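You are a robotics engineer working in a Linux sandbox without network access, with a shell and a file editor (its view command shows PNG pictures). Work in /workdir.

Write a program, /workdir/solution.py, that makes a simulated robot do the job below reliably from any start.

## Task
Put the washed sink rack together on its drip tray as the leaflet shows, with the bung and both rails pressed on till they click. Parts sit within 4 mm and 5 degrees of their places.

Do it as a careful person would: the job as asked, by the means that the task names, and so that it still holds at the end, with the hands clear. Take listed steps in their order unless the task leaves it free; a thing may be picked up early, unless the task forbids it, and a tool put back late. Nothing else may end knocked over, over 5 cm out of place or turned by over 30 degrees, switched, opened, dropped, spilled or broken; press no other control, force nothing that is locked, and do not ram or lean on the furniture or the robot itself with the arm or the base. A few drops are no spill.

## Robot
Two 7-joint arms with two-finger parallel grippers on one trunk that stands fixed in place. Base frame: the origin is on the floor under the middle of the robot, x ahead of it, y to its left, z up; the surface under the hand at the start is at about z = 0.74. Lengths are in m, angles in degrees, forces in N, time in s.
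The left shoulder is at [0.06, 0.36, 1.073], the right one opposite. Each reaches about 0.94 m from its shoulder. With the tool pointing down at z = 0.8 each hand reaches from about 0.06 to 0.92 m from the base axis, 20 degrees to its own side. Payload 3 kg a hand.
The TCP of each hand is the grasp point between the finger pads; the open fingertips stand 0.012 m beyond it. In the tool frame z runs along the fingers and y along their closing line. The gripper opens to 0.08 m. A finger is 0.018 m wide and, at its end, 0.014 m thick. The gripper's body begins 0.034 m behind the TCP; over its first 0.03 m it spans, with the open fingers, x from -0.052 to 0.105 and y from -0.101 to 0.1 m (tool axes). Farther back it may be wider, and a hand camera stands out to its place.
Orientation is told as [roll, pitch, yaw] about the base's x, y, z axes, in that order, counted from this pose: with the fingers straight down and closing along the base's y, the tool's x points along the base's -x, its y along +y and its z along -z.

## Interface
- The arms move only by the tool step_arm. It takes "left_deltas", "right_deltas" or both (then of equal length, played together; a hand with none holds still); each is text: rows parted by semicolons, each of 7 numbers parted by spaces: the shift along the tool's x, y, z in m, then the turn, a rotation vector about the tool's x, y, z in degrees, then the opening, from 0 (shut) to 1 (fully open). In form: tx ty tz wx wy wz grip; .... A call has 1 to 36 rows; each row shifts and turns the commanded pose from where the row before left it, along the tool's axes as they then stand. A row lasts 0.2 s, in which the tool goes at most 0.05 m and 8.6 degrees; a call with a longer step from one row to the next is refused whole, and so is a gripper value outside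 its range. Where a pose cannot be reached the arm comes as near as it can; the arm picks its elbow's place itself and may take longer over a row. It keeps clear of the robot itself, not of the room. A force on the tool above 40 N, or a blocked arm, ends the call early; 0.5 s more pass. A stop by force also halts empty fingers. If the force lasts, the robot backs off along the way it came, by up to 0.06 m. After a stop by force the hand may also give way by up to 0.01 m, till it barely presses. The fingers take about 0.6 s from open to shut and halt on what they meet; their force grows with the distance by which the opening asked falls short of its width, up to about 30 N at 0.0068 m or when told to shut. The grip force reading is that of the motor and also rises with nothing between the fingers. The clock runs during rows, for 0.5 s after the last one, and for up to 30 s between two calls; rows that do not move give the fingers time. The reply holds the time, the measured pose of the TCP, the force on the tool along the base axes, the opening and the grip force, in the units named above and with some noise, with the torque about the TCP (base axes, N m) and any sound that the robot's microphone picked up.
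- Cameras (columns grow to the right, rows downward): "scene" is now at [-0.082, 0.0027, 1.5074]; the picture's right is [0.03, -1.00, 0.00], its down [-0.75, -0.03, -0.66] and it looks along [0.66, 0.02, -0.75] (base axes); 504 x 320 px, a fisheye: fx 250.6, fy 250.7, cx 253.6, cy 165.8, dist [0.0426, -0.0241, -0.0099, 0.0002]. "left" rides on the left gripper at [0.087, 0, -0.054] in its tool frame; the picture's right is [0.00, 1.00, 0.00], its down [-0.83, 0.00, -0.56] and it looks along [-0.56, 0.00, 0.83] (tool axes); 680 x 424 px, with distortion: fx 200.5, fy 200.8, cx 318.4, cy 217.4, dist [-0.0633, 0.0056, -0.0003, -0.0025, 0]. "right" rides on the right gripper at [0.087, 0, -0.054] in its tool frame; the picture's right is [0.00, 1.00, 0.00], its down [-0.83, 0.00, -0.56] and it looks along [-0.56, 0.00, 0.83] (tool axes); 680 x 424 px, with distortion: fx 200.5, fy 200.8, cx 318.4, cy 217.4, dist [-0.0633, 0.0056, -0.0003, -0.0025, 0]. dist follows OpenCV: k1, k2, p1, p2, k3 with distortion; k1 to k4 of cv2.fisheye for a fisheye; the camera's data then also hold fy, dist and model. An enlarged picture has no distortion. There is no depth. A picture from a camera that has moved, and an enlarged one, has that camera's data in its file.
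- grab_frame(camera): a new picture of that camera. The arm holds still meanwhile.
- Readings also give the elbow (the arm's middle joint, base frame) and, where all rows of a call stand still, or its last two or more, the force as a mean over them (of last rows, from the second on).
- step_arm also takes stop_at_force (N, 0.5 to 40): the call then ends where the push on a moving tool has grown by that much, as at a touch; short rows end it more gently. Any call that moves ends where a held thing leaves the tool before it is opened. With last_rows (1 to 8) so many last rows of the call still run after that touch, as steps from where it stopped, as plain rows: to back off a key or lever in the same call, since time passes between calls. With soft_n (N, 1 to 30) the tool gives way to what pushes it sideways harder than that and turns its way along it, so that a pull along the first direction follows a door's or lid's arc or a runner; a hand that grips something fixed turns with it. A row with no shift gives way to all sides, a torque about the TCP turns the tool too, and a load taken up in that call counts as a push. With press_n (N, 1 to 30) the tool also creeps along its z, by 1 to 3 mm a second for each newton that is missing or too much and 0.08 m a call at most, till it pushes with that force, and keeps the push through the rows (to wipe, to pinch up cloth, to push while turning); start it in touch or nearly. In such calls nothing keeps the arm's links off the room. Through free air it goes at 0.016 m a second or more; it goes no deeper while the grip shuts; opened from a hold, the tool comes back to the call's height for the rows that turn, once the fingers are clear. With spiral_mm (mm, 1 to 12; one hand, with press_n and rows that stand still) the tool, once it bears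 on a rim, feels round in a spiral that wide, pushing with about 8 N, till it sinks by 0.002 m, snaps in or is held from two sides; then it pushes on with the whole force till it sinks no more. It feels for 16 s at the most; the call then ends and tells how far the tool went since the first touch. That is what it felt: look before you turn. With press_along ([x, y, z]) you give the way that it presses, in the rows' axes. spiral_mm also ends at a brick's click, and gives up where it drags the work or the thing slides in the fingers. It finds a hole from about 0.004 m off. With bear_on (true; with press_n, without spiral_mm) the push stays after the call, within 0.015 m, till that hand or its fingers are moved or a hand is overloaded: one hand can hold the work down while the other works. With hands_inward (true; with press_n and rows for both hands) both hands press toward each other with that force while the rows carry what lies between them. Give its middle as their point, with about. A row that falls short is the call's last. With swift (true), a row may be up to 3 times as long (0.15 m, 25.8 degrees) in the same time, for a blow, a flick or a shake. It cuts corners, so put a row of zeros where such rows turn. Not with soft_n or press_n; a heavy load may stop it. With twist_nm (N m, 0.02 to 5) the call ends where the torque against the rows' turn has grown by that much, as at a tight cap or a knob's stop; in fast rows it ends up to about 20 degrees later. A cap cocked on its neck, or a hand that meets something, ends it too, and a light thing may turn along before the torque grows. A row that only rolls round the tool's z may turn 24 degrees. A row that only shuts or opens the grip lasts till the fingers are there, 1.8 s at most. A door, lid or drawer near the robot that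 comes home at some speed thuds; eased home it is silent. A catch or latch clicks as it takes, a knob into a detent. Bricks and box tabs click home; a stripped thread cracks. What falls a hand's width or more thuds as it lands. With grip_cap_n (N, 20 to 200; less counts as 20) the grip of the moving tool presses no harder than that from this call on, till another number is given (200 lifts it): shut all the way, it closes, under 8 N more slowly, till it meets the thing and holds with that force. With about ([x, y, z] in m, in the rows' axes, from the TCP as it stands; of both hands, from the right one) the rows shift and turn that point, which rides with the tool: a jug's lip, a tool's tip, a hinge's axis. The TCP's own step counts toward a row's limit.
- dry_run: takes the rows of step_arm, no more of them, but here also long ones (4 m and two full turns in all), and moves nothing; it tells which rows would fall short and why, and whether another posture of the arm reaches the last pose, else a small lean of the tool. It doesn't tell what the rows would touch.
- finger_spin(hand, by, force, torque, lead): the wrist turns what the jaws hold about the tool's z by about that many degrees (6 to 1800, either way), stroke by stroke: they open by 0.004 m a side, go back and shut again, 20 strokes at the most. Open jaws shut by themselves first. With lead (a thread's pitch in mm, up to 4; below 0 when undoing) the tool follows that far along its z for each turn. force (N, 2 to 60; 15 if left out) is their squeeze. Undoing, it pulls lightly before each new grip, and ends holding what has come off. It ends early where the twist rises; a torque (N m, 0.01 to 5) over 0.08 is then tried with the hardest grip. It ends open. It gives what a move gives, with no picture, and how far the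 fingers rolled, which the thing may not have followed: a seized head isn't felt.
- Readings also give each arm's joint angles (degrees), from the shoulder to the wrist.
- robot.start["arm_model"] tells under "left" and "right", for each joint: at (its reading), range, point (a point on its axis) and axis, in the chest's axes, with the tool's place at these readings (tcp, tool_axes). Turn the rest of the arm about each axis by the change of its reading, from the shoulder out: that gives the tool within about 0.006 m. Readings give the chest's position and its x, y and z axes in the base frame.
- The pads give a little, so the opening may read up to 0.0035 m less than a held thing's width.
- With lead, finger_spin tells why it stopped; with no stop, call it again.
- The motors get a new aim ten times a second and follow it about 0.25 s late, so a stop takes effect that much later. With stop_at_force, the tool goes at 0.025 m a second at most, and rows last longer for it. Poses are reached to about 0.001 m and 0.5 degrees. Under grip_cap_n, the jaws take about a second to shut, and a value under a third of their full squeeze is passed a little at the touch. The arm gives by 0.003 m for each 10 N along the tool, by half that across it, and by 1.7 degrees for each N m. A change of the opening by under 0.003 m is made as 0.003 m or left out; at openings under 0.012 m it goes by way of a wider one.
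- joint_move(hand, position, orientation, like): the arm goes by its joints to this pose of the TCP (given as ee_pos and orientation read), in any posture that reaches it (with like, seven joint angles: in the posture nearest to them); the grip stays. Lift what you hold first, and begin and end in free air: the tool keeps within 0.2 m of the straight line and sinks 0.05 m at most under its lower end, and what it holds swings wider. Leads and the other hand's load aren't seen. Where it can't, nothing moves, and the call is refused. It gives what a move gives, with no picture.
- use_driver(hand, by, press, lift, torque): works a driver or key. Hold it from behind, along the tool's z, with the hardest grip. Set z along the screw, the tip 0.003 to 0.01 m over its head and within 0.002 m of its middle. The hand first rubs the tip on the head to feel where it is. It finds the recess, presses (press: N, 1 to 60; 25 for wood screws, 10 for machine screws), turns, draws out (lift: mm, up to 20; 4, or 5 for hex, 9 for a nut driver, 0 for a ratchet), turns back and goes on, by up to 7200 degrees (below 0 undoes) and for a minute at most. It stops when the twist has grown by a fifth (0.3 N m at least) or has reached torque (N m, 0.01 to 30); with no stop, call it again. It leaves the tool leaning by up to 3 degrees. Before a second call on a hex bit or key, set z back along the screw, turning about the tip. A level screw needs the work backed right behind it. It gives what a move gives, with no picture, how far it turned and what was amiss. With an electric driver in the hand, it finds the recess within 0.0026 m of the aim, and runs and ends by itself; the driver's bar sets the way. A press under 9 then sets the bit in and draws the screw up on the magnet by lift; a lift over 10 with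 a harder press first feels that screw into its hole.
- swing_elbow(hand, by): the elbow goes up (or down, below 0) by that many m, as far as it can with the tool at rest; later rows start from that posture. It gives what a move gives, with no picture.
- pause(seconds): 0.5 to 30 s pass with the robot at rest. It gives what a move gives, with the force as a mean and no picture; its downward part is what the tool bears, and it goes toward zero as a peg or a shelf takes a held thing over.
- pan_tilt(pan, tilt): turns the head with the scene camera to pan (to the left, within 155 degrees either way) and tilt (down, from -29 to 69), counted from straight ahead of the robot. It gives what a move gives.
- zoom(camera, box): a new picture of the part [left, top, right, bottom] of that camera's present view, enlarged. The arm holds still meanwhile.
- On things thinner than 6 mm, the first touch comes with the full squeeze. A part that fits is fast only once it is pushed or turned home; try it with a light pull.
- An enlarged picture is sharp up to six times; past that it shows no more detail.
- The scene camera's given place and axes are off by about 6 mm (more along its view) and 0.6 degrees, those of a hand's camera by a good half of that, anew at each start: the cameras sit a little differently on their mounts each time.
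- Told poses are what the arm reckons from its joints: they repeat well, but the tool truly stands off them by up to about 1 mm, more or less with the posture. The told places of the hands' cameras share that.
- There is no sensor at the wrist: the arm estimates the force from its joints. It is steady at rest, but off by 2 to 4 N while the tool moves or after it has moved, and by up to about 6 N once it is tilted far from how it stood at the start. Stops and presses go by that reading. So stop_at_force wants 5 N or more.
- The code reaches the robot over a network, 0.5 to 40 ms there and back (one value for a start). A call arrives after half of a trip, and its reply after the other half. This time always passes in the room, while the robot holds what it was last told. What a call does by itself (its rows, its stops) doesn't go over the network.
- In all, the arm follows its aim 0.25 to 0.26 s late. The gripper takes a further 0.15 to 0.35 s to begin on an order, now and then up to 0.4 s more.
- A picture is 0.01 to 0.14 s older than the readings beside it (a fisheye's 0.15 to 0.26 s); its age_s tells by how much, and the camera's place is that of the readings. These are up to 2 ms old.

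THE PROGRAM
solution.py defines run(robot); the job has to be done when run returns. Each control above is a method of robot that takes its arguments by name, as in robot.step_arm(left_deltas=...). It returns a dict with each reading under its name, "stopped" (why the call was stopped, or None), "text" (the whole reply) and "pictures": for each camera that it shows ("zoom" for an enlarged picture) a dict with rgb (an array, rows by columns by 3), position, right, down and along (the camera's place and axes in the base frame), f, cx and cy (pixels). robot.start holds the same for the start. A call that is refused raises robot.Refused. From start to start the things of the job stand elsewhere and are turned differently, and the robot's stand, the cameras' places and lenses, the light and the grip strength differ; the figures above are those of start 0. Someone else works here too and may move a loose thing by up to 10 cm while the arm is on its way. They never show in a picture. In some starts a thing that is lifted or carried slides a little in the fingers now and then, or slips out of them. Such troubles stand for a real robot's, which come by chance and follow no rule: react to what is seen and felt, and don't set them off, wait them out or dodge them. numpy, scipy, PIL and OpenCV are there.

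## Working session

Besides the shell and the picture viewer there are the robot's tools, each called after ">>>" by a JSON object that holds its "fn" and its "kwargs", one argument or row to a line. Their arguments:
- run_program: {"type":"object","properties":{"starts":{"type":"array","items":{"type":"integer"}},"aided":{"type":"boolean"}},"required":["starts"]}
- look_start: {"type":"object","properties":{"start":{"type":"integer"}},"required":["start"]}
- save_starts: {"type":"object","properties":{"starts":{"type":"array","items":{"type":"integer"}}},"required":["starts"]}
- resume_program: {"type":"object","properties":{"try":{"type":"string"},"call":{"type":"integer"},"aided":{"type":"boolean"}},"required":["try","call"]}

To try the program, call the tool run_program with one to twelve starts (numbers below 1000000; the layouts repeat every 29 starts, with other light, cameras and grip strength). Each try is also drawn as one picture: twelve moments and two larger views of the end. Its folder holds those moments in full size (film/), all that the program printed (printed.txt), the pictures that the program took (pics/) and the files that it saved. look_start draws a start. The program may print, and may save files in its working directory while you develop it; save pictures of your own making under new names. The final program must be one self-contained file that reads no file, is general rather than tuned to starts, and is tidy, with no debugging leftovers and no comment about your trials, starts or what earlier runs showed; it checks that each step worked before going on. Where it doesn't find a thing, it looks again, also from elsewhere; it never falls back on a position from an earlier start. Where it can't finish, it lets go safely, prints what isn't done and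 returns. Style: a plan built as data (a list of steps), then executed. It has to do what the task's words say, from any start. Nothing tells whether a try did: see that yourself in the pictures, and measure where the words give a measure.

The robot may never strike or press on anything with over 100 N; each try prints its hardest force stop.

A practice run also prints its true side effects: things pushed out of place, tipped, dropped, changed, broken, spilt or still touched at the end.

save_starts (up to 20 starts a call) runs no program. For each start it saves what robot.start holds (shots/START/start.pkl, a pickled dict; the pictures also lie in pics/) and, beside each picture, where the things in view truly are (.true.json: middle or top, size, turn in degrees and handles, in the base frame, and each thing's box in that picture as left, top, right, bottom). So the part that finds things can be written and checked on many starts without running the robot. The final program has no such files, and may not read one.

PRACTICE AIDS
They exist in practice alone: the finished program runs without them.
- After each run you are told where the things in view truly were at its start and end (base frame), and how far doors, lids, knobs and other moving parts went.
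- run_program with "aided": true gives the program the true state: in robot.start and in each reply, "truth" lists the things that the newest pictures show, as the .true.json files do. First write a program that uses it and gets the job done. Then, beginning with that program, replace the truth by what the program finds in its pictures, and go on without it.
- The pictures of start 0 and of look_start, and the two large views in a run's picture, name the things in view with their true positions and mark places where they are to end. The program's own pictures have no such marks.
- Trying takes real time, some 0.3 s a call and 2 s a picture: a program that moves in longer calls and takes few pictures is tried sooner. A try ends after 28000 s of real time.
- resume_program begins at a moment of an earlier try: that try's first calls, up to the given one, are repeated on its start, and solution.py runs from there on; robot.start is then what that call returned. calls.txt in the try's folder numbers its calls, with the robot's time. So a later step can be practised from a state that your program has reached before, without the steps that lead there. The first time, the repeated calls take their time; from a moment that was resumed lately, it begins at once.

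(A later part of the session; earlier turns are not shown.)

```bash
cd /workdir && sed -n 900,1330p solution.py
```

```text
    def posture(self, pose):
        """The pose's place, yaw and lean; the yaw is counted as the wrist can reach it."""
        lean = unit(np.cross(-Z, pose[:3, 2])) * np.degrees(np.arccos(np.clip(-pose[2, 2], -1, 1)))
        yaw = heading(twist([0, 0, 0, *-lean]) @ pose @ DOWN)
        middle = self.easy_yaw(pose)
        return np.r_[pose[:3, 3], middle + (yaw - middle + 180) % 360 - 180, lean]

    def easy_yaw(self, pose):
        way = pose[:3, 3] - self.shoulder
        return np.degrees(np.arctan2(way[1], way[0])) - 45 * self.sign

    def reach_to_spare(self, pose):
        """How much farther the arm could stretch, or the wrist turn or bend outward."""
        way = pose[:3, 3] - 207 * pose[:3, 2] - self.shoulder
        along, outward = way @ pose[:3, 2], unit(way[:2]) @ pose[:2, 2]
        stretch = np.hypot(along, norm(way - along * pose[:3, 2]) - 88)
        return min(717 - stretch, 150 - abs(self.posture(pose)[3] - self.easy_yaw(pose)), 300 * (0.8 - outward))

    def line(self, start, end, pace=30.0):
        """Poses from `start` to `end`, at most `pace` apart, that begin and end gently."""
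        a, b = self.posture(start), self.posture(end)
        count = max(norm((b - a)[:3]) / pace, norm((b - a)[3:]) / min(7.0, pace / 2), 1e-3)
        steps = np.ones(int(np.ceil(count)))
        if len(steps) > 1:
            steps = np.r_[0.3, steps, 0.3]
        postures = a + np.outer(np.cumsum(steps) / steps.sum(), b - a)
        return [tool_pose(row[:3], row[3], row[4:]) for row in postures]

    def follow(self, poses, **options):
        """Steps through the poses; gives the last reply."""
        for first in range(0, len(poses), 36):
            chain = [self.aim, *poses[first:first + 36]]
            steps = [untwist(inv(a) @ b) for a, b in zip(chain, chain[1:])]
            rows = [(*step[:3] / 1000, *step[3:], self.grip / 80) for step in steps]
            deltas = ";".join(" ".join(f"{value:.6f}" for value in row) for row in rows)
            reply = self.robot.step_arm(**{self.side + "_deltas": deltas}, **options)
            self.read(reply)
            self.aim = chain[-1]
            self.clicks += bool(re.search(r"heard:.*(snap|click)", reply["text"]))
            if reply["stopped"]:
                self.aim = self.pose
                row = re.search(r"stopped in row (\d+).*on the row's line", reply["text"])
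                if row:
                    start, step = chain[int(row[1]) - 1], steps[int(row[1]) - 1]
                    share = untwist(inv(start) @ self.pose)[:3] @ step[:3] / max(step[:3] @ step[:3], 1e-6)
                    self.aim = start @ twist(step * min(share, 1))
                break
        return reply

    @property
    def miss(self):
        """How far the tool is from its aim; a turn counts by what it does to a part's end."""
        six = untwist(inv(self.pose) @ self.aim)
        return max(norm(six[:3]), 1.6 * norm(six[3:]))

    def go(self, *targets, pace=30.0):
        """Moves through free air, by way of all the targets."""
        poses = [self.aim]
        for target in targets:
            poses += self.line(poses[-1], target, pace)
        self.glide(poses[1:])
        self.trim(2.0)

    def glide(self, poses):
        reply = self.follow(poses + poses[-1:] * 2)
        if reply["stopped"]:
            raise Trouble(f"the {self.side} arm was stopped: {reply['stopped']}")

    def trim(self, within):
        """Makes up for what the arm falls short of its aim, unless something is in the way."""
        for _ in range(2):
            if self.miss > within and norm(self.force) < 8:
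                target, self.aim = self.aim, self.pose
                self.glide(self.line(self.aim, target))
        if self.miss > 2.5:
            self.aim = self.pose
            raise Trouble(f"the {self.side} arm does not get where it should")

    @property
    def wound_up(self):
        """The shoulder's first and third joints can turn against each other toward their ends."""
        return min(abs(self.joints[0]), abs(self.joints[2])) > 80

    def unwind(self):
        """Takes an easy posture for the tool's pose; there has to be free air all round."""
        orientation = Rotation.from_matrix((self.aim @ DOWN)[:3, :3]).as_euler("xyz", degrees=True)
        self.read(self.robot.joint_move(hand=self.side, position=(self.aim[:3, 3] / 1000).tolist(),
                                        orientation=orientation.tolist(), like=self.easy_joints))
        self.aim = self.pose

    def feel(self, target, force, pace):
        """Moves toward the target until something pushes back with this force; tells whether it did."""
        return bool(self.follow(self.line(self.aim, target, pace), stop_at_force=force)["stopped"])

    def feel_round(self):
        """Presses down lightly and feels round in a spiral until the load sinks."""
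        self.follow([self.aim] * 2, press_n=10, spiral_mm=5, press_along=[float(value) for value in -self.aim[2, :3]])
        self.aim = self.pose

    def wipe(self, target, force):
        """Creeps down until it presses with this force, and keeps pressing on the way to the target."""
        self.follow([self.aim] * 9 + self.line(self.aim, target, 3), press_n=force)
        self.aim = self.pose

        self.grip = float(np.clip(opening, 0, 80))
        self.follow([self.aim] * 3)

    def look(self, points=None):
        """An enlarged picture that shows these points, or else a wide one."""
        box = [95, 20, 545, 300]
        if points is not None:
            local = moved(inv(self.pose @ self.mount), points)
            flat = np.clip(local[:, :2] / np.maximum(local[:, 2:], 5), -1.3, 1.3)
            square = (flat ** 2).sum(1, keepdims=True)
            flat *= 1 + self.lens["dist"][0] * square + self.lens["dist"][1] * square ** 2
            pixels = np.clip(flat * self.lens["f"] + (self.lens["cx"], self.lens["cy"]), 0, (680, 424))
            half = np.clip(((np.ptp(pixels, axis=0) + 20) / (680, 424)).max(), 1 / 6, 0.75) * np.array([340, 212])
            # If not all the points fit in, those behind the fingers are left out.
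            middle = np.minimum((pixels.min(0) + pixels.max(0)) / 2, (680, pixels[:, 1].min() - 10 + half[1]))
            middle = np.clip(middle, half, (680, 424) - half)
            box = [int(value) for value in (*middle - half, *middle + half)]
        shot = self.robot.zoom(camera=self.side, box=box)["pictures"]["zoom"]
        return Picture(shot, self)

    def view(self, target, distance, yaw, lean=0.0):
        """The tool's pose, leaning forward by `lean`, that has `target` amid a wide picture."""
        pose = spin(Z, yaw) @ spin(Y, -lean) @ DOWN
        middle = self.mount[:3, 3] + distance * unit(Z - 0.33 * X)
        return shift(*np.subtract(target, moved(pose, middle))) @ pose

    def over(self, spot, yaw):
        """The tool's pose, within reach, for a wide picture of the table round `spot`."""
        pose = self.view((*spot[:2], TABLE), 270, yaw)
        inward = shift(*10 * unit((self.shoulder - spot) * (1, 1, 0)))
        for _ in range(25):
            if self.reach_to_spare(pose) < 10:
                pose = inward @ pose
        return pose

# ------------------------------------------------------------------------- planning

@dataclass(eq=False)
class Grip:
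    """The tool's pose on a part: as it comes, and as it stands once the pads have lined the part up."""
    coming: np.ndarray
    holding: np.ndarray
    width: float
    play: float
    cost: float

    @property
    def opening(self):
        return self.width + 2 * self.play


def grips_round(spot, width, play, cost, yaws=(0, 180), pitches=(0,), rolls=(0,), depths=(0,), sides=(np.eye(4),),
                round_bar=False):
    """Grips from these sides of a part, with `spot` between the pads, `depth` nearer to the fingertips than the TCP."""
    for side, yaw, pitch, roll, depth in itertools.product(sides, yaws, pitches, rolls, depths):
        upright = shift(*spot) @ side @ spin(Z, yaw) @ spin(Y, pitch)
        coming, holding = (upright @ spin(X, angle) @ DOWN @ shift(z=-depth) for angle in (roll, roll * round_bar))
        effort = abs(pitch) / 15 + abs(roll) / (30 if round_bar else 4) + (depth - depths[0]) / 8
        yield Grip(coming, holding, width, play, cost + effort)


def grips_on(kind):
    pitches = (0, 8, -8, 16, -16, 24, -24, 32, -32)
    if kind == "bung":
        yield from grips_round((0, 0, 18), 26, 4, 0, range(0, 360, 10), pitches[:5], (0, 6, -6), (4.5, 7))
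    if kind == "end":
        for x in np.arange(-65, 66, 13):
            yield from grips_round((x, 0, 42), 24, 3, (x / 30) ** 2, pitches=pitches, rolls=(0, 4, -4),
                                   depths=(-6, 0, 3, 6))
    if kind == "rod":
        for x, yaw in itertools.product((30, 40, 60, 80), (0, 180)):
            yield from grips_round((x if yaw else -x, 0, 0), 10, 3.5, (x - 30) / 10, (yaw,), pitches[:3],
                                   range(-32, 33, 4), (0, 4, 6, 8), round_bar=True)
    if kind == "rail":
        for x, play in itertools.product(np.arange(-40, 41, 10), (4, 2.5)):
            yield from grips_round((x, 0, 7), 24, play, (x / 25) ** 2 + 4 - play, pitches=pitches[:5],
                                   rolls=(0, 4, -4, 8, -8), depths=(7, 9, 11))
    if kind == "hoop":
        for x in (0, 10, -10, 20, -20):
            yield from grips_round((x, 0, 65), 6, 5, (x / 15) ** 2, pitches=pitches, depths=(-4, 0, 3, 6))
    if kind == "holder":
        for x in (0, 10, -10, 20, -20):
            yield from grips_round((x, 0, 83), 50, 5, (x / 15) ** 2, pitches=pitches, depths=(-6, 0, 4, 8))
        for x in (33.5, -33.5):
            yield from grips_round((x, 0, 83), 3, 6, 0.5, (90, 270), pitches, depths=(-3, 0, 4))
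    if kind == "divider":
        for x in (0, 10, -10, 20, -20):
            yield from grips_round((x, 0, 100), 3, 6, (x / 15) ** 2, pitches=pitches, depths=(0, 3))


def side_grips_on(kind):
    """Grips for a part that has tipped over; they leave room for the other hand to take it in the usual way."""
    pitches, long_sides, short_sides = (0, 15, -15, 30, -30), *([spin(axis, 90), spin(axis, -90)] for axis in (X, Y))
    if kind == "bung":
        all_round = [spin(Z, turn) @ spin(Y, 90) for turn in range(0, 360, 15)]
        yield from grips_round((0, 0, -1), 17.7, 4, 0, pitches=pitches[:3], depths=(3, 6), sides=all_round)
        yield from grips_round((0, 0, 14), 26, 3, 0.5, pitches=pitches, depths=(3, 6), sides=all_round)
        yield from grips_round((0, 0, 4), 17.7, 4, 0, range(0, 360, 15), pitches[:3], depths=(7.5, 9), sides=[DOWN])
    if kind in ("end", "rail"):
        # Held near its tip, the heavy end would swing down in the fingers.
        height, tips = (END_HEIGHT, ()) if kind == "end" else (RAIL_HEIGHT, (80, -80))
        for x in (52, -52, 65, -65, 39, -39, *tips):
            yield from grips_round((x, 0, height / 2), height, 3, (x / 70) ** 4, pitches=pitches, rolls=(0, 6, -6),
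                                   depths=(3, 9, 15), sides=long_sides)
    if kind == "hoop":
        for x, z in itertools.product((39, -39), (10, 25, 40)):
            yield from grips_round((x, 0, z), 6, 3, 0, (90, 270), pitches[:3], depths=(5, 8, 9), sides=long_sides)
    if kind == "holder":
        for way, z in itertools.product((0, 1), (25, 45)):
            yield from grips_round((0, 14 - 28 * way, z), 70, 4, 0, (90, 270), pitches, sides=[long_sides[1 - way]])
            yield from grips_round((22 - 44 * way, 0, z), 50, 5, 0, pitches=pitches, sides=[short_sides[way]])
    if kind == "divider":
        for way, z in itertools.product((0, 1), (20, 45)):
            yield from grips_round((0, 17 - 34 * way, z), 3, 6, 0, (90, 270), pitches, (0, 9, -9, 18, -18), (4,),
                                   [long_sides[1 - way]])
            yield from grips_round((26 - 52 * way, 0, z), 3, 5, 0, pitches=pitches, sides=[short_sides[way]])


GRIPS, SIDE_GRIPS = ({kind: sorted(grips(kind), key=lambda grip: grip.cost) for kind in SHAPES}
                     for grips in (grips_on, side_grips_on))

# Where a part goes from hand to hand.
MEETING_POINT = (650, 0, 980)

# How far ahead of the robot a hand gets at a part from all sides.
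EASY_REACH = 680


def room_round(boxes, pose, things):
    """The least gap between each box at `pose` and the table or any of the things."""
    middles, halves = (boxes[:, :3] + boxes[:, 3:]) / 2, (boxes[:, 3:] - boxes[:, :3]) / 2
    gaps = moved(pose, middles)[:, 2] - halves @ np.abs(pose[2, :3]) - TABLE
    low, high, back = boxes[:, :3].min(0) - 20, boxes[:, 3:].max(0) + 20, inv(pose)
    for thing in things:
        corners = moved(back @ thing.pose, thing.shape.corners)
        if (corners.min(0) < high).all() and (corners.max(0) > low).all():
            points = moved(back @ thing.pose, thing.shape.cloud)
            points = points[((points > low) & (points < high)).all(1)]
            if len(points):
                gaps = np.minimum(gaps, box_gaps(points, boxes).min(0))
    return np.minimum(gaps, 20)


def hand_room(tool, opening, things, part):
    """The room that the hand has to spare; only its fingers may come near `part`."""
    body = room_round(HAND_BODY, tool, [*things, part]) - (2, 3, 10, 4, 4, 4)
    return min(body.min(), room_round(finger_boxes(opening), tool, things).min())


def stance_cost(arm, tool, opening, things, part, limit):
    """What speaks against the hand standing there: too far a reach, too little room. Infinite from `limit` on."""
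    if tool[2, 2] > 0.05:
        return np.inf
    cost = 0
    for rise in (0, 30):
        reach = arm.reach_to_spare(shift(z=rise) @ tool)
        cost = max(cost, 2 * np.exp(-reach / 8) if reach > 0 else np.inf)
        if cost >= limit:
            return np.inf
    for_reach = cost
    for back in (0, 20):
        room = hand_room(tool @ shift(z=-back), opening, things, part)
        cost = max(cost, for_reach + 8 * np.exp(-room / 1.5) if room > -1 else np.inf)
        if cost >= limit:
            return np.inf
    return cost


def taking_cost(arm, part, things, grip, limit):
    return stance_cost(arm, part.pose @ grip.coming, grip.opening, things, part, limit)


def meeting(giver, first, taker, second):
    """The part's pose in the air at which it best goes from the first grip to the second, and the reach to spare."""
    across = Rotation.align_vectors([giver.sign * Y], [(second.coming - first.holding)[:3, 2]])[0]
    level, offers = twist([0, 0, 0, *across.as_rotvec(degrees=True)]), [(-np.inf, None)]
    for yaw, turn in itertools.product((0, 25, -25), range(0, 360, 15)):
        pose = shift(*MEETING_POINT) @ spin(Z, yaw) @ spin(Y, turn) @ level
        tools = {giver: pose @ first.holding, taker: pose @ second.coming}
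        if all(tool[2, 2] < 0.05 and tool[0, 2] > -0.1 for tool in tools.values()):
            offers.append((min(arm.reach_to_spare(tool) for arm, tool in tools.items()) - abs(yaw), pose))
    return max(offers, key=lambda offer: offer[0])[::-1]


def meeting_cost(giver, first, taker, second, limit):
    """What speaks against a part going from the first grip to the second in the air."""
    giving, taking = (np.r_[HAND_BODY, finger_boxes(opening)] for opening in (first.width + 4, second.opening))
    between = inv(first.holding) @ second.coming
    gaps = np.maximum(box_pair_gaps(giving, taking, between), box_pair_gaps(taking, giving, inv(between)).T)
    gaps[len(HAND_BODY):, len(HAND_BODY):] += 6
    cost = 8 * np.exp((8 - gaps.min()) / 4)
    return cost + 4 * np.exp(-meeting(giver, first, taker, second)[1] / 20) if cost < min(limit, 8) else np.inf


def way_out(part, things):
    """The short level move that leaves a part the most room, and rather brings it into easy reach."""
    taken, outline = np.concatenate([thing.cloud for thing in things]), part.cloud[:, :2]
    taken = KDTree(taken[taken[:, 2] > part.cloud[:, 2].min() + 2, :2])

    def gain(way):
        room = sum(min(taken.query(outline + share * way[:2])[0].min(), 40) for share in (0.3, 0.6, 1))
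        return room - (part.middle[0] + way[0] - EASY_REACH) ** 2 / 400

    return max((length * spin(Z, turn)[:3, 0] for turn in range(0, 360, 30) for length in (25, 50)), key=gain)


def best_grip(arm, kind, seats, things, limit, taking):
    """The cheapest way under `limit` to take a part, at the cost that `taking` tells, to a seat: cost, grip, seat."""
    best, tried = (limit, None, None), {}

    def best_seat(grip):
        """Grips that hold the part alike are judged once."""
        key = grip.holding.tobytes()
        if key not in tried:
            tried[key] = best[0] - grip.cost, None
            for seat in sorted(seats, key=lambda seat: (seat @ grip.holding)[2, 2]):
                tool = seat @ grip.holding
                cost = np.degrees(np.arccos(np.clip(-tool[2, 2], -1, 1))) / 40
                if cost < tried[key][0]:
                    cost += stance_cost(arm, tool, grip.width + 3, things, Thing(kind, seat), tried[key][0] - cost)
                    tried[key] = min(tried[key], (cost, seat), key=lambda entry: entry[0])
        return tried[key]

    for grip in GRIPS[kind]:
        allowed = best[0] - grip.cost - tried.get(grip.holding.tobytes(), (0,))[0]
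        if allowed > 0.02:
            cost = taking(grip, allowed)
            if cost < allowed:
                setting, seat = best_seat(grip)
                if seat is not None and grip.cost + cost + setting < best[0]:
                    best = grip.cost + cost + setting, grip, seat
    return best

# ---------------------------------------------------------------------------- scene

WORKTOP = ((490, 990), (-560, 720))
BEHIND_WORKTOP = ((880, 1150), (-300, 500))
TALLEST = TABLE + 125

# How far off a thing may be, in three shifts and three turns: on the table, anywhere, and between the pads.
FLAT, FREE, HELD = np.array([[1, 1, 0, 0, 0, 1], [1, 1, 1, 0.5, 0.5, 0.5], [1.5, 0.4, 1.5, 0.8, 1.5, 0.4]])

# A part may slide down this far in the fingers.
SAG = 15

# Target, distance, yaw and lean of each arm's looks over the table.
SURVEY = {
    "right": [((730, 70, TABLE), 290, 25, 10), ((760, 20, TABLE), 270, 85, 12), ((760, -290, TABLE), 300, 75, 0),
              ((740, -240, TABLE), 330, 0, 0), ((760, -220, TABLE), 300, -60, 0), ((700, 50, TABLE), 300, -35, 6)],
    "left": [((760, 130, TABLE), 290, -25, 8), ((700, 140, TABLE), 300, 45, 6), ((760, 450, TABLE), 330, 0, 0),
             ((770, 230, TABLE), 280, -85, 5)]}

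# What is to be found on the table, the most striking things first.
STOCK = ("leaflet", "holder", "end", "end", "divider", "bung", "block", "rail", "rail", "rest")

# How each kind rests on the table, and the turns about the vertical at which to look for it.
STANCES = {"rod": shift(z=ROD_RADIUS), "hoop": shift(z=3) @ spin(X, 90), "leaflet": spin(Y, 25)}
TURNS = {"tray": range(0, 360, 2), "leaflet": range(-32, 33, 4), "holder": range(0, 180, 8),
         "end": range(0, 360, 4), "divider": range(0, 180, 8), "rail": range(0, 180, 4), "bung": [0],
         "block": range(0, 180, 6), "rest": range(0, 180, 3), "rod": range(0, 180, 2), "hoop": range(0, 360, 6)}

# The parts that a support carries at first, and where.
CARRIED = {"block": ("hoop", [shift(0, way * BLOCK_PITCH / 2, 4) for way in (1, -1)]),
           "rest": ("rod", [shift(i * REST_PITCH, 0, 19) @ spin(Z, 90) for i in range(-3, 4)])}


def search(kind, pictures, known, area=WORKTOP):
    """A thing of this kind that is not yet known, or None."""
    spread, count, rounds, least = 3 * FLAT, 4, 4, 0.38
    if kind == "tray":
        spread, count, rounds, least = np.array([4, 4, 3, 0.4, 0.4, 2]), 10, 1, 0.62
    if kind == "leaflet":
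        spread, area = np.array([4, 6, 0, 0, 2, 2]), BEHIND_WORKTOP
    stance, ruled_out = shift(z=TABLE) @ STANCES.get(kind, np.eye(4)), list(known)
    for _ in range(rounds):
        offers = []
        for pose in likely_poses(kind, pictures, area, stance, TURNS[kind], count, ruled_out):
            found = fit([Thing(kind, pose)], pictures, spread, known)
            thing = Thing(kind, found.move @ pose)
            offers.append((found.support + colour_share(thing, pictures, known) / 2, found, thing))
        if not offers:
            break
        score, found, thing = max(offers, key=lambda offer: offer[0])
        if found.support > least and score > 0.75 and found.count > 60:
            return thing
        ruled_out.append(thing)
    return None


def search_near(lost, pictures, known):
    """Where a thing that was pushed has got to, or None."""
    kind, area, offers = lost.kind, [(value - 160, value + 160) for value in lost.middle[:2]], []
    stance = shift(z=TABLE) @ STANCES.get(kind, np.eye(4))
    for pose in [lost.pose, *likely_poses(kind, pictures, area, stance, TURNS[kind], 3, known)]:
        thing = Thing(kind, pose)
        found = fit([thing], pictures, 3 * FLAT, known, shift(*thing.middle))
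        thing.pose = found.move @ pose
        share = colour_share(thing, pictures, known)
        if found.support > 0.42 and share > 0.5 and found.count > 60:
            offers.append((found.support + share / 2, thing))
    return max(offers, key=lambda offer: offer[0])[1] if offers else None


def search_fallen(guess, pictures, scatters, known):
    """The best match for a part that came to rest at or round the guessed pose, whichever way up, and its score."""
    kind, shape = guess.kind, guess.shape
    poses, scores = fallen_poses(guess, pictures, scatters, known)
    fits = [fit([Thing(kind, pose)], pictures, np.array([1, 1, 0.5, 0.5, 0.5, 1]), known,
                shift(*moved(pose, shape.middle))) for pose in poses]
    # Highlights draw more edges on steel than the model has, so its scores run higher and its fits tell little.
    if shape.colour == "steel":
        scores -= 0.3 if kind == "rod" else 0.15
    else:
        scores += [(found.support - 0.3) * found.count / max(1, *(other.count for other in fits)) / 2 for found in fits]
    pose = fits[scores.argmax()].move @ poses[scores.argmax()]
    if kind == "rod":
        pose = pose @ spin(X, np.degrees(np.arctan2(-pose[2, 1], pose[2, 2])))
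    if kind == "rail" and pose[2, 2] < 0:
        pose = pose @ spin(X, 180, shape.middle)
    return Thing(kind, pose), scores.max()


def parking(arm):
    return tool_pose((480, 470 * arm.sign, 1020), 0)
```

```bash
cd /workdir && sed -n 1330,1720p solution.py
```

```text
def without_rods(group):
    """The outlines of shiny rods are too faint to locate a group by."""
    return [thing for thing in group if thing.kind != "rod"]


@dataclass
class Load:
    """A part in a hand.

    `hold` is its pose in the tool's frame. It goes from `origin` to `goal`, or after a mishap to `refuge`.
    """
    arm: Arm
    part: Thing
    grip: Grip
    hold: np.ndarray
    first_hold: np.ndarray
    origin: np.ndarray
    goal: np.ndarray
    refuge: np.ndarray

    @property
    def pose(self):
        return self.arm.pose @ self.hold

    @property
    def firm(self):
        return max(self.grip.width - 3.5, 1.2) < self.arm.opening < self.grip.width + 2.5

    def tool_for(self, pose):
        return pose @ inv(self.hold)

    def slide(self, depth):
        """The shift, in the tool's frame, of a part that slides this far down between the pads."""
        return shift(*depth * unit(-self.arm.pose[2, :3] * (1, 0, 1)))

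    def sag(self, depth):
        """The move to where the part is if it has slid this far since it was gripped."""
        return self.arm.pose @ self.slide(depth) @ self.first_hold @ inv(self.pose)

    def height_over(self, pose):
        return (self.pose - pose)[2, 3]

    def landing(self):
        """Where the part most likely comes down if it slips out here."""
        near = [pose for pose in (self.origin, self.goal) if norm((pose - self.pose)[:2, 3]) < 25]
        return near[0] if near else shift(z=-self.height_over(self.origin)) @ self.pose


class Workplace:
    """The arms, what they know of the table, and how they get about over it."""

    def __init__(self, robot):
        self.arms = {side: Arm(robot, side) for side in ("right", "left")}
        self.things, self.placed = [], {}
        self.dropped, self.confirmed = set(), []
        self.active = self.load = None

    def loose(self, *kinds):
        return [thing for thing in self.things if thing.kind in kinds and thing not in self.placed.values()]

    def without(self, *left_out):
        return [thing for thing in self.things if thing not in left_out]

    def with_riders(self, thing):
        """The thing and all that moves with it."""
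        if thing.kind == "tray":
            return list(self.placed.values())
        kind, slots = CARRIED.get(thing.kind, (None, []))
        return [thing] + [part for part in self.loose(kind)
                          if any(norm((thing.pose @ slot - part.pose)[:3, 3]) < 12 for slot in slots)]

    def support_of(self, part):
        return next((thing for thing in self.loose(*CARRIED) if part in self.with_riders(thing)), None)

    def room_at(self, tool, opening):
        """The room round the hand and its load, even if that sags."""
        if not self.load:
            return room_round(np.r_[HAND_BODY, finger_boxes(opening)], tool, self.things).min()
        others, load = self.without(self.load.part), self.load
        return min(room_round(np.r_[HAND_BODY, finger_boxes(load.grip.width)], tool, others).min(),
                   *(room_round(load.part.shape.boxes, shift(z=-sag) @ tool @ load.hold, others).min()
                     for sag in (0, SAG)))

    def travel(self, arm, target):
        """Up, across and down: an empty hand over everything, a load no higher than needed."""
        lowest = max(arm.aim[2, 3], target[2, 3])
        if not self.load and norm((target - arm.aim)[:2, 3]) > 40:
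            lowest = max(lowest, TALLEST + 15)
        for top in lowest + np.arange(0, 250, 8):
            start, end = (shift(z=top - pose[2, 3]) @ pose for pose in (arm.aim, target))
            if all(self.room_at(tool, arm.grip) > 6 for tool in [start, *arm.line(start, end, 14)]):
                break
        arm.go(start, end, target, pace=25 if self.load else 40)

    def park(self, arm):
        self.travel(arm, parking(arm))

    def other(self, arm):
        return self.arms["left" if arm.side == "right" else "right"]

    def use(self, arm):
        """Gets the other arm out of the way, and both out of awkward postures."""
        if self.active is not arm:
            self.park(self.other(arm))
            self.active = arm
        for each in self.arms.values():
            if each.wound_up:
                self.park(each)
                each.unwind()

    def look_from(self, arm, pose, points=None):
        self.use(arm)
        arm.grip = 80.0
        self.travel(arm, pose)
        return arm.look(points)

    def look_all_over(self, arm, nearer=0):
        return [self.look_from(arm, shift(-nearer, nearer * arm.sign / 2) @ arm.view(*view))
                for view in SURVEY[arm.side]]

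    def meet_tray(self, arm):
        """Looks over the table until the tray is found and has served to true the arm's camera."""
        for nearer in (0, 40, 80):
            pictures = self.look_all_over(arm, nearer)
            arm.table_colour = table_colour(pictures)
            for picture in pictures:
                arm.mount, arm.zoom = arm.told_mount, 1.0
                tray = search("tray", [picture], [])
                if tray:
                    tray.pose = shift(z=TABLE - tray.pose[2, 3]) @ upright_at(tray.pose)
                    if any(calibrate(arm, tray, pictures) < 1.5 for _ in range(4)):
                        return tray, pictures
        raise Trouble("the tray is not to be seen")

    def survey(self):
        pictures = []
        for arm in self.arms.values():
            tray, seen = self.meet_tray(arm)
            pictures += seen
        self.things, self.placed = [tray], {"tray": tray}
        missed = [kind for kind in STOCK if not self.add(search(kind, pictures, self.things))]
        for kind in missed:
            self.add(self.find(kind, self.things))

    def add(self, thing):
        """Takes note of a thing that was found, and of the parts that it carries."""
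        if thing:
            kind, slots = CARRIED.get(thing.kind, (None, []))
            self.things += [thing] + [Thing(kind, thing.pose @ slot) for slot in slots]
        return thing

    def find(self, kind, known):
        """Looks all over for a thing, from new places; gives it or None."""
        for nearer, arm in itertools.product((30, 70), self.arms.values()):
            thing = search(kind, self.look_all_over(arm, nearer), known)
            if thing and thing.shape.colour == "steel":
                thing = self.pin_down(thing, known)
            if thing:
                return thing
        return None

    def look_round(self, spot, turns, reach=None):
        """Pictures of the spot from several sides: wide ones, or enlarged to show this far round it."""
        arm = self.arms["left" if spot[1] > 60 else "right"]
        shown = spot + reach * np.array([X, -X, Y, -Y]) if reach else None
        return [self.look_from(arm, arm.over(spot, arm.easy_yaw(shift(*spot)) + turn * arm.sign), shown)
                for turn in turns]

    def find_pushed(self, lost, known):
        pictures = self.look_round(lost.middle, (45, -40))
        thing = search_near(lost, pictures, known)
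        return thing or search_near(lost, pictures + self.look_round(lost.middle, (95, 5)), known)

    def look_closely(self, thing):
        return self.look_round(thing.middle, (-50, 20, 90), thing.shape.radius + 25)

    def pin_down(self, rough, known):
        """A part that was roughly seen, well located in enlarged pictures; None if they don't bear it out."""
        pictures = self.look_closely(rough)
        thing, score = search_fallen(rough, pictures, (3, 5, 8, 12), known)
        return thing if score > 0.42 else None

    def find_fallen(self, lost, known):
        """Looks for a part that may lie any way up; a hoop may also have dropped back into its holes."""
        if lost.kind == "hoop":
            found = fit([lost], self.look_closely(lost), 0.7 * FREE, known, shift(*lost.middle))
            if found.support > 0.61 and found.count > 150:
                return Thing(lost.kind, found.move @ lost.pose)
        pictures, ruled_out = self.look_round(lost.middle, (95, 45, -40)), []
        self.follow_rack(pictures, self.placed["tray"].middle, play=2)
        for _ in range(3):
            rough, _ = search_fallen(lost, pictures, np.geomspace(25, 110, 14), known + ruled_out)
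            thing = self.pin_down(rough, known)
            if thing:
                return thing
            ruled_out.append(rough)
        return None

    def find_again(self, lost):
        """Looks for a thing that is not where it was thought to be: round that place, then all over."""
        group = self.with_riders(lost)
        known = self.without(*group)
        thing = None if lost in self.dropped else self.find_pushed(lost, known)
        if not thing and GRIPS[lost.kind]:
            thing = self.find_fallen(lost, known)
        thing = thing or self.find(lost.kind, known)
        if not thing:
            self.things.remove(lost)
            return
        if norm(thing.middle - lost.middle) < 5:
            self.confirmed.append(lost)
        self.move(group, thing.pose @ inv(lost.pose))

    @staticmethod
    def move(group, move):
        for thing in group:
            thing.pose = move @ thing.pose

    def nothing_moved(self, picture):
        """Checks the things in a wide picture, and finds again those that are gone."""
        gone = []
        for thing in [self.placed["tray"], *self.loose(*STOCK[1:])]:
            shown = picture.inside(picture.pixels(thing.corners)).mean()
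            if shown >= 0.25 and thing not in self.confirmed:
                group = self.with_riders(thing)
                found = fit(without_rods(group), [picture], np.array([2, 2, 0.4, 0, 0, 0.8]), self.things)
                if found.count > 50 and found.support < 0.34:
                    gone.append(thing)
                elif found.count > 150 and found.support > 0.5 and shown == 1:
                    self.move(group, shift(z=-found.move[2, 3]) @ found.move)
        for thing in gone:
            self.find_again(thing)
        return not gone

    def follow_rack(self, pictures, spot, play=1.0):
        """The tray lies loose, so the rack may have slid a little."""
        rack = list(self.placed.values())
        self.move(rack, shift(z=TABLE - rack[0].pose[2, 3]))
        found = best_fit(without_rods(rack), pictures, near_and_far(play, play, 0.4, 0, 0, play / 4), self.things,
                         shift(*spot), margin=0.01)
        if found.support > 0.45 and found.count > 60:
            self.move(rack, found.move)

# ------------------------------------------------------------------------------ job

@dataclass
class Step:
    """Put a part of this kind at `place` on the thing named `base`.

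    The part goes in by `depth`, and a light push brings it within `slack` of its place.
    """
    name: str
    kind: str
    base: str
    place: np.ndarray
    depth: float
    slack: float = 3.0
    clicks: bool = False

    @property
    def places(self):
        return [self.place @ turn for turn in ALIKE[self.kind]]


PLAN = [
    Step("bung", "bung", "tray", shift(*DRAIN, 7), 8.7, slack=10, clicks=True),
    Step("right end", "end", "tray", shift(*RIGHT_POCKET, TRAY_FLOOR), 11.6),
    Step("left end", "end", "tray", shift(*LEFT_POCKET, TRAY_FLOOR) @ HALF_TURN, 11.6),
    *[Step(f"rod {i + 1}", "rod", "left end", shift((i - 3) * NOTCH_PITCH, 115, 44) @ spin(Z, 90), 11)
      for i in range(7)],
    Step("left rail", "rail", "left end", shift(z=END_HEIGHT), 10, slack=4, clicks=True),
    Step("right rail", "rail", "right end", shift(z=END_HEIGHT), 10, slack=4, clicks=True),
    Step("left hoop", "hoop", "left rail", shift(), RAIL_HEIGHT),
    Step("right hoop", "hoop", "right rail", shift(), RAIL_HEIGHT),
    Step("holder", "holder", "tray", shift(*HOLDER_POCKET, TRAY_FLOOR), 11.6),
    Step("divider", "divider", "holder", shift(z=3.3), 86.5),
]

# A hoop changes hands in the right rail, which both arms reach.
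HOOP_RELAY = Step("hoop relay", "hoop", "right rail", shift(), RAIL_HEIGHT)

# The turns of a part that leave it looking the same.
ALIKE = {"bung": [spin(Z, turn) for turn in range(0, 360, 10)], "end": [np.eye(4)],
         "rod": [spin(Z, turn) @ spin(X, roll) for turn in (0, 180) for roll in range(-72, 73, 8)],
         **dict.fromkeys(("rail", "hoop", "holder", "divider"), [np.eye(4), HALF_TURN])}

# How far beside its seat a part is held while both are looked at, so that it doesn't hide the seat.
ASIDE = {"end": 30, "rail": 30, "hoop": 12}

MOVABLE = ("holder", "divider", "end", "bung", "rail")
TIGHT, AWKWARD, HOPELESS = 3.0, 5.5, 25.0
TRIES = 5


@dataclass
class Choice:
    """A way to take a part to a seat, and what speaks against it; with `then`, the other hand takes over in the air."""
    cost: float
    grip: Grip
    seat: np.ndarray
    arm: Arm
    part: Thing
    then: "Choice" = None


class Job(Workplace):
    """Takes the parts and puts them in."""

    begun = None

    def seats(self, step):
        return [self.placed[step.base].pose @ place for place in step.places]

    def choose(self, parts, seats, things=None):
        best = Choice(HOPELESS, None, None, None, parts[0])
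        for part in parts:
            others = [thing for thing in things or self.things if thing is not part]
            for arm in sorted(self.arms.values(), key=lambda arm: norm(arm.shoulder - part.middle)):
                taking = functools.partial(taking_cost, arm, part, others)
                cost, grip, seat = best_grip(arm, part.kind, seats, others, best.cost, taking)
                best = Choice(cost, grip, seat, arm, part) if grip else best
                if part.tipped:
                    best = self.choose_handover(arm, part, seats, others, best)
        return best

    def choose_handover(self, giver, part, seats, others, best):
        """A better way, if there is one, in which this arm picks up a tipped part and hands it to the other."""
        taker = self.other(giver)
        costs = {grip: grip.cost + taking_cost(giver, part, others, grip, best.cost) for grip in SIDE_GRIPS[part.kind]}
        for first in sorted(costs, key=costs.get)[:12]:
            taking = functools.partial(meeting_cost, giver, first, taker)
            cost, grip, seat = best_grip(taker, part.kind, seats, others, best.cost - costs[first], taking)
            if grip:
                best = Choice(costs[first] + cost, first, seat, giver, part, Choice(cost, grip, seat, taker, part))
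        return best

    def candidates(self, step):
        """The loose parts that the step may use; once it has had one in hand, it keeps to that."""
        parts = self.loose(step.kind) or [self.add(self.find(step.kind, self.things))]
        if not parts[0]:
            raise Trouble(f"no {step.kind} is to be seen")
        if self.begun in parts:
            return [self.begun]
        return [min(parts, key=lambda rod: rod.middle[0])] if step.kind == "rod" else parts

    # ---- taking and setting down

    def still_there(self, arm, part, grip):
        """Takes a wide look at the part's place and tells whether all is as it was."""
        return self.nothing_moved(self.look_from(arm, arm.over(part.middle, arm.posture(part.pose @ grip.coming)[3])))

    def sight_part(self, part, support, picture):
        """Locates a part that is about to be taken; tells whether it is there."""
        tries, least = near_and_far(1.5, 1.5, 0.5, 0, 0, 1), 0.42
        if support and part not in self.dropped:
            # Steel has faint outlines, so its wooden support tells better where it is.
            found = fit([support], [picture], np.array([1, 1, 0.4, 0, 0, 0.4]), self.things)
            if found.support > 0.5:
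                self.move(self.with_riders(support), shift(z=-found.move[2, 3]) @ found.move)
                tries, least = [(np.eye(4), np.array([0.4, 0.4, 0.3, 0, 0, 0.2]))], 0.25
        found = locate(part, picture, tries, self.things)
        if found.support > least:
            part.pose = shift(z=-found.move[2, 3]) @ found.move @ part.pose
        return found.support > least

    def take(self, choice):
        """Lifts the chosen part; gives False if the choice has to be made anew."""
        arm, part, grip = choice.arm, choice.part, choice.grip
        if not self.still_there(arm, part, grip):
            return False
        arm.grip = min(grip.opening + 20, 80)
        self.travel(arm, shift(z=50) @ part.pose @ grip.coming)
        if not self.nothing_moved(arm.look()):
            return False
        support = self.support_of(part)
        if not self.sight_part(part, support, arm.look(part.extent)):
            self.find_again(part)
            return False
        self.load, self.confirmed = self.grasp(choice), []
        self.check_grip()
        arm.go(shift(z=20) @ arm.aim, pace=6)
        self.check_grip()
        if support and support.kind == "block":
            self.check_left_behind(support)
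        if choice.then:
            self.hand_over(choice.then)
        return True

    @staticmethod
    def grasp(choice):
```

```bash
cd /workdir && sed -n 1720,2104p solution.py
```

```text
    def grasp(choice):
        """Closes the fingers on the part, unless they meet something on their way to it."""
        arm, part, grip = choice.arm, choice.part, choice.grip
        target, arm.grip = part.pose @ grip.coming, grip.opening
        arm.go(target @ shift(z=-25))
        if not arm.feel(target, 12, 5) or norm((arm.pose - target)[:3, 3]) < 3:
            arm.set_grip(0)
        hold = twist(untwist(inv(arm.pose) @ target) * (1, 0, 1, 0, 1, 0)) @ inv(grip.holding)
        return Load(arm, part, grip, hold, hold, part.pose, choice.seat, refuge=part.pose)

    def hand_over(self, choice):
        """The other hand takes the load in the air; whichever hand is then empty withdraws."""
        load, taker = self.load, choice.arm
        pose, _ = meeting(load.arm, load.grip, taker, choice.grip)
        self.travel(load.arm, pose @ load.grip.holding)
        self.sight_load(pose)
        try:
            taker.go(load.pose @ choice.grip.coming @ shift(z=-90))
            taken = self.grasp(choice)
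            if not taken.firm:
                raise Trouble(f"the {load.part.kind} does not change hands")
            taken.origin, taken.refuge = load.origin, choice.seat
            self.load, self.active = taken, taker
        finally:
            empty = self.other(self.active)
            empty.set_grip(empty.opening + 5)
            empty.go(empty.aim @ shift(z=-70), pace=15)
            for arm in (empty, self.active):
                arm.go(parking(arm))
        self.use(taker)
        self.check_grip()

    def check_left_behind(self, block):
        """A hoop that jams in its block lifts the block too."""
        load = self.load
        load.part.pose = load.pose
        picture = load.arm.look(block.corners)
        flat, free = (fit([block], [picture], np.array(spread), self.things)
                      for spread in ((1, 1, 0.4, 0, 0, 0.8), (3, 3, 6, 5, 2, 2)))
        rise = (moved(free.move, block.corners) - block.corners)[:, 2].max()
        if free.support > flat.support + 0.2 and rise > 4:
            raise Trouble("the hoop jams in its block")

    def check_grip(self):
        if not self.load.firm:
            raise Trouble(f"the {self.load.part.kind} is not in the fingers")

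    def let_go(self):
        load, self.load = self.load, None
        load.part.pose = load.pose
        load.arm.follow([shift(z=max((load.arm.pose - load.arm.aim)[2, 3], 0)) @ load.arm.aim] * 2)
        load.arm.set_grip(load.grip.width + 4.5)
        load.arm.go(load.arm.aim @ shift(z=-25), pace=8)

    def look_at_load(self, seat):
        """A picture that shows the part in the fingers and its seat, and the part's fit in it."""
        load = self.load
        self.check_grip()
        load.part.pose = load.pose
        surroundings = seat[:3, 3] + 40 * np.array([X, -X, Y, -Y])
        picture = load.arm.look(np.r_[load.part.extent, moved(seat, load.part.shape.corners), surroundings])
        # A rod's outline tells little about its distance from the camera.
        spread, margin = (HELD * (1, 1, 0.3, 1, 0.3, 1), 0.2) if load.part.kind == "rod" else (HELD, 0.04)
        tries = [(np.eye(4), spread), (load.sag(0), spread), (load.sag(SAG / 2), HELD * (3, 1, 2.5, 3, 3, 1))]
        found = locate(load.part, picture, tries, self.things, picture.tool, margin)
        return picture, found

    def look_from_side(self, base):
        """A picture of the load by the other hand's camera, whose place is trued on the rack round `base`."""
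        part, watcher = self.load.part, self.other(self.load.arm)
        watcher.go(watcher.view(part.middle, 330, -60 * watcher.sign, 52))
        picture = watcher.look(np.r_[part.corners, base.corners])
        watcher.go(parking(watcher))
        found = best_fit(without_rods(self.placed.values()), [picture], near_and_far(1, 1, 1, 0, 0, 0.2), self.things,
                         upright_at(base.pose), margin=0.01)
        picture.tool = inv(found.move) @ picture.tool
        return picture

    def second_opinion(self, picture, found, base):
        """The hand's own camera sees a hoop end on and may miss that it has slid; gives the fit to go by."""
        load, pictures = self.load, [picture, self.look_from_side(base)]
        tries = [(load.sag(depth), HELD * (1.3, 1, 1.3, 2, 1.3, 1)) for depth in range(0, SAG + 1, 5)]
        second = best_fit([load.part], pictures, tries, self.things, picture.tool, margin=0)
        apart = norm(moved(second.move, load.part.corners) - moved(found.move, load.part.corners), axis=1).max()
        return second if apart > 1.5 and second.support > 0.45 else found

    def correct_hold(self, picture, found):
        load = self.load
        if found.support < 0.36:
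            raise Trouble(f"the {load.part.kind} does not lie in the fingers as it should")
        load.part.pose = found.move @ load.part.pose
        load.hold = inv(picture.tool) @ load.part.pose

    def sight_load(self, seat):
        """Locates the part in the fingers."""
        self.correct_hold(*self.look_at_load(seat))

    def set_down(self, pose, look=True):
        """Stands the load on the table or wherever else `pose` is."""
        load = self.load
        self.travel(load.arm, shift(z=SAG + 15) @ load.tool_for(pose))
        if look:
            self.sight_load(pose)
        load.arm.go(shift(z=SAG + 12) @ load.tool_for(pose), pace=8)
        load.arm.trim(0.5)
        self.sink(pose, 2, 2.5)
        self.let_go()
        load.part.pose = pose

    def sink(self, pose, slack, pace):
        """Lowers the load toward the pose with a light push; tells whether it came within `slack` of it."""
        load = self.load
        for force in (8, 11):
            load.arm.feel(shift(z=-2) @ load.tool_for(pose), force, pace)
            self.check_grip()
            if load.height_over(pose) < slack:
                return True
        return False

    def free_places(self, part):
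        """The nearest places on the table that leave the hand room all round."""
        axes = [np.arange(low + 70, high - 69, 30) for low, high in WORKTOP]
        spots = np.stack(np.meshgrid(*axes), -1).reshape(-1, 2)
        taken = np.concatenate([thing.cloud[::3, :2] for thing in self.things])
        radius = norm(part.shape.high[:2])
        spots = [spot for spot in spots if norm(taken - spot, axis=1).min() > radius + 75]
        spots.sort(key=lambda spot: norm(spot - part.pose[:2, 3]))
        return [shift(*spot - part.pose[:2, 3]) @ part.pose for spot in spots[:12:2]]

    def make_room(self, parts, seats, cost):
        """Sets aside the neighbour that is most in the way of a grip; tells whether there was one."""
        near = [thing for thing in self.loose(*MOVABLE) if thing not in parts
                and any(norm(part.cloud - thing.middle, axis=1).min() < 130 for part in parts)]
        near.sort(key=lambda thing: -thing.shape.high[2])
        costs = {thing: self.choose(parts, seats, self.without(thing)).cost for thing in near}
        for thing in sorted(near, key=costs.get):
            if costs[thing] < cost - 2 or cost == HOPELESS:
                choice = self.choose([thing], self.free_places(thing))
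                if choice.cost < cost:
                    if self.take(choice):
                        self.set_down(choice.seat)
                    return True
        return False

    def poise_over(self, arm, part, tool):
        """Brings the shut fingertips just over the part, with the hand turned like `tool` and straight above it."""
        rise = part.corners[:, 2].max() - moved(tool, FINGERTIPS * Z)[2]
        arm.set_grip(0)
        self.travel(arm, shift(z=rise + 7) @ tool)

    def slide_clear(self, rail, seats, cost):
        """Slides a rail that leaves no room for a finger beside it, if that helps; tells whether it does."""
        others = self.without(rail)
        slid = [Thing("rail", rail.pose @ shift(x, y)) for y in (14, -14, 0) for x in (0, 25, -25)]
        slid = [thing for thing in slid if room_round(thing.shape.boxes, shift(z=5) @ thing.pose, others).min() > 4]
        choice = self.choose(slid or [rail], seats, others)
        if choice.cost > cost - 1.5:
            return False
        arm, move = choice.arm, choice.part.pose @ inv(rail.pose)
        if self.still_there(arm, rail, choice.grip):
            self.poise_over(arm, rail, rail.pose @ choice.grip.coming)
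            arm.wipe(move @ arm.aim, 10)
            self.lift_off(arm)
            rail.pose = move @ rail.pose
            found = best_fit([rail], [arm.look(rail.corners)], near_and_far(2, 2, 0.4, 0, 0, 1), self.things)
            if found.support > 0.5:
                rail.pose = shift(z=-found.move[2, 3]) @ found.move @ rail.pose
        return True

    def drag_out(self, part):
        """Drags a fallen part into the open with the fingertips, if they reach it."""
        others, cloud = self.without(part), part.cloud
        spot = cloud[(2 * cloud[:, 2] - norm((cloud - part.middle)[:, :2], axis=1)).argmax()]
        move, offers = shift(*way_out(part, others)), []
        for arm, yaw, lean in itertools.product(self.arms.values(), range(0, 360, 30), (0, 15, 30)):
            tool = tool_pose(spot, yaw, -lean * Y) @ shift(z=-FINGERTIPS)
            cost = max(stance_cost(arm, pose, 0, others, part, HOPELESS) for pose in (tool, move @ tool))
            offers.append((cost + lean / 10, arm, tool))
        cost, arm, tool = min(offers, key=lambda offer: offer[0])
        if cost < HOPELESS:
            self.use(arm)
            arm.set_grip(0)
            self.travel(arm, tool @ shift(z=-8))
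            arm.wipe(move @ arm.aim, 9)
            self.lift_off(arm)
            part.pose = move @ part.pose

    @staticmethod
    def lift_off(arm):
        arm.go(shift(z=40) @ arm.aim, pace=8)
        arm.set_grip(50)

    def fetch(self, step):
        """Takes a part for the step, making room and changing hands if need be; gives its seat."""
        for _ in range(2 * TRIES):
            parts, seats = self.candidates(step), self.seats(step)
            choice, relay = self.choose(parts, seats), False
            if step.kind == "rail" and choice.cost > TIGHT and choice.part not in self.dropped:
                if self.slide_clear(choice.part, seats, choice.cost):
                    continue
            if choice.cost > AWKWARD:
                unhindered = self.without(*self.loose(*MOVABLE))
                stages = self.stages(step.kind)
                relay = self.choose(parts, stages, unhindered).cost + 2 < self.choose(parts, seats, unhindered).cost
                relay &= all(part in self.dropped or norm(part.middle - stage[:3, 3]) > 60
                             for part in parts for stage in stages)
                if relay:
                    seats, choice = stages, self.choose(parts, stages)
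            if choice.cost > AWKWARD and self.make_room(parts, seats, choice.cost):
                continue
            if choice.cost == HOPELESS:
                if choice.part in self.dropped:
                    self.drag_out(choice.part)
                self.find_again(choice.part)
                raise Trouble(f"no hand can get at the {step.kind}")
            if self.take(choice):
                self.begun = choice.part
                if not relay:
                    return choice.seat
                self.load.refuge = choice.seat
                if step.kind == "hoop":
                    self.put_in(HOOP_RELAY, choice.seat)
                else:
                    self.set_down(choice.seat)
                self.dropped.discard(choice.part)
        raise Trouble(f"the {step.kind} does not stay where it is seen")

    def stages(self, kind):
        """Places where a part can wait for a better grip, or for the other hand."""
        if kind == "hoop":
            return self.seats(HOOP_RELAY) if "right hoop" not in self.placed else []
        if kind == "rod":
            slots = [rest.pose @ slot for rest in self.loose("rest") for slot in CARRIED["rest"][1]]
            taken = [rod.middle for rod in self.loose("rod") if rod not in self.dropped]
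            slots.sort(key=lambda slot: -min([norm(slot[:3, 3] - middle) for middle in taken], default=-slot[0, 3]))
            return [slot @ turn for slot in slots[:1] for turn in ALIKE[kind]]
        if "rod 1" in self.placed:
            return []
        floor = [self.placed["tray"].pose @ shift(0, y, TRAY_FLOOR) for y in (-35, -20)]
        return [place @ turn for place in floor for turn in (np.eye(4), HALF_TURN)]

    # ---- putting in

    def line_up(self, step, place, side):
        """Holds the load near its seat, on that side if there is room, and locates both; gives the seat."""
        load, base = self.load, self.placed[step.base]
        seat = base.pose @ place
        hovers = [shift(0, way * ASIDE.get(step.kind, 0), step.depth + SAG + 6) @ load.tool_for(seat)
                  for way in (side, -side, 0)]
        self.travel(load.arm, max(hovers, key=lambda tool: min(
            load.arm.reach_to_spare(tool), self.room_at(tool, load.grip.width), 4)))
        picture, found = self.look_at_load(seat)
        self.follow_rack([picture], seat[:3, 3])
        self.correct_hold(picture, self.second_opinion(picture, found, base) if step.kind == "hoop" else found)
        bases = [thing for thing in self.placed.values() if thing.kind == base.kind]
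        found = fit(bases, [picture], np.array([0.5, 0.5, 0.4, 0, 0, 0.15]), self.things, upright_at(seat))
        return (found.move if found.support > 0.45 else np.eye(4)) @ base.pose @ place

    def lower(self, step, seat):
        """Lowers the load into its seat, feeling round if it sticks; tells whether it went in."""
        load, arm = self.load, self.load.arm
        arm.go(shift(z=step.depth + SAG + 6) @ load.tool_for(seat), pace=8)
        if not arm.feel(shift(z=step.depth + 3) @ load.tool_for(seat), 10, 4):
            arm.trim(0.45)
        if self.sink(seat, step.slack, 1.5 if step.depth < 20 else 3):
            return True
        sag = load.height_over(seat) - step.depth
        if sag > 2:
            load.hold = load.slide(min(sag / norm(arm.pose[2, [0, 2]]), SAG)) @ load.hold
            return False
        self.sight_load(seat)
        if load.height_over(seat) > step.slack:
            arm.feel_round()
            arm.feel(shift(z=min(-load.height_over(seat) - 2, 0)) @ arm.aim, 8, 2)
            self.check_grip()
        return load.height_over(seat) < step.slack

    @staticmethod
    def press(arm, force):
        arm.follow([shift(z=-i) @ arm.aim for i in range(1, 30)], stop_at_force=force)

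    def put_in(self, step, seat):
        """Puts the load in, clicks it home if it has a catch, lets go and sees that it sits."""
        load, base = self.load, self.placed[step.base]
        arm, clicks = load.arm, load.arm.clicks
        place = min(step.places, key=lambda place: norm((base.pose @ place - seat)[:3, :3]))
        for attempt in range(TRIES):
            seat = self.line_up(step, place, -arm.sign * (-1) ** attempt)
            if self.lower(step, seat):
                if step.clicks and arm.clicks == clicks:
                    if attempt and step.slack > step.depth:
                        arm.feel_round()
                    self.press(arm, 28)
                if not step.clicks or arm.clicks > clicks or attempt > 0:
                    break
            elif attempt and not step.clicks and load.height_over(seat) < 6.5:
                # It stops a little short each time, so it is home and has slid in the fingers.
                break
            arm.go(shift(z=max(step.depth + 12 - load.height_over(seat), 5)) @ arm.aim, pace=6)
        else:
            raise Trouble(f"the {step.name} does not go in")
        self.let_go()
        for force in (28, 35):
            if step.clicks and arm.clicks == clicks:
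                self.poise_over(arm, load.part, tool_pose(load.part.middle, arm.posture(arm.aim)[3]))
                self.press(arm, force)
                self.lift_off(arm)
        seated = self.sits(arm, load.part, base, place)
        if step.clicks and arm.clicks > clicks:
            load.part.pose = base.pose @ place
        elif step.clicks or not seated:
            self.dropped.add(load.part)
            raise Trouble(f"the {step.name} does not {'click' if seated else 'sit in its place'}")

    def sits(self, arm, part, base, place):
        """Looks whether the part is in its place; if not, notes where it is."""
        part.pose = base.pose @ place
        picture = arm.look(np.r_[part.corners, part.middle + 40 * np.array([X, -X, Y, -Y])])
        self.follow_rack([picture], part.middle)
        part.pose = base.pose @ place
        found = fit([part], [picture], 0.7 * FREE, self.things, shift(*part.middle))
        if found.support < 0.55:
            found = best_fit([part], [picture], near_and_far(*1.5 * FREE), self.things, shift(*part.middle))
        off = untwist(shift(*-part.middle) @ found.move @ shift(*part.middle))
        if found.support < 0.42 or norm(off[:3]) > 3.5 or norm(off[3:]) > 4.5:
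            part.pose = found.move @ part.pose
            return False
        return True

    # ---- steps

    def free_hand(self):
        """After a mishap: puts back what is held, or looks for what was lost."""
        arm, load = self.active, self.load
        if load and load.firm:
            load.hold = load.first_hold
            self.use(arm)
            self.set_down(load.refuge, look=False)
            return
        self.load = None
        if load:
            arm.set_grip(load.grip.width + 4)
        arm.go(arm.aim @ shift(z=-30), pace=8)
        if load:
            load.part.pose = load.landing()
            self.dropped.add(load.part)
            self.begun = load.part
            self.find_again(load.part)

    def do(self, step):
        for attempt in range(TRIES):
            try:
                if attempt:
                    self.free_hand()
                seat = self.fetch(step)
                part = self.load.part
                self.put_in(step, seat)
                self.placed[step.name] = part
                return
            except Trouble as trouble:
                print(f"{step.name}: {trouble}")
        raise Trouble(f"the {step.name} failed {TRIES} times")

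    def withdraw(self):
        """Leaves both hands empty and clear of the work."""
        if self.load:
            self.free_hand()
        for arm in self.arms.values():
            self.park(arm)


def run(robot):
    job = Job(robot)
    try:
        job.survey()
        for step in PLAN:
            job.do(step)
    except (Trouble, robot.Refused) as trouble:
        print(f"Stopping: {trouble}")
    try:
        job.withdraw()
    except (Trouble, robot.Refused) as trouble:
        print(f"The hands are not clear: {trouble}")
    undone = [step.name for step in PLAN if step.name not in job.placed]
    print("Not done: " + ", ".join(undone) if undone else "The rack is together.")
```

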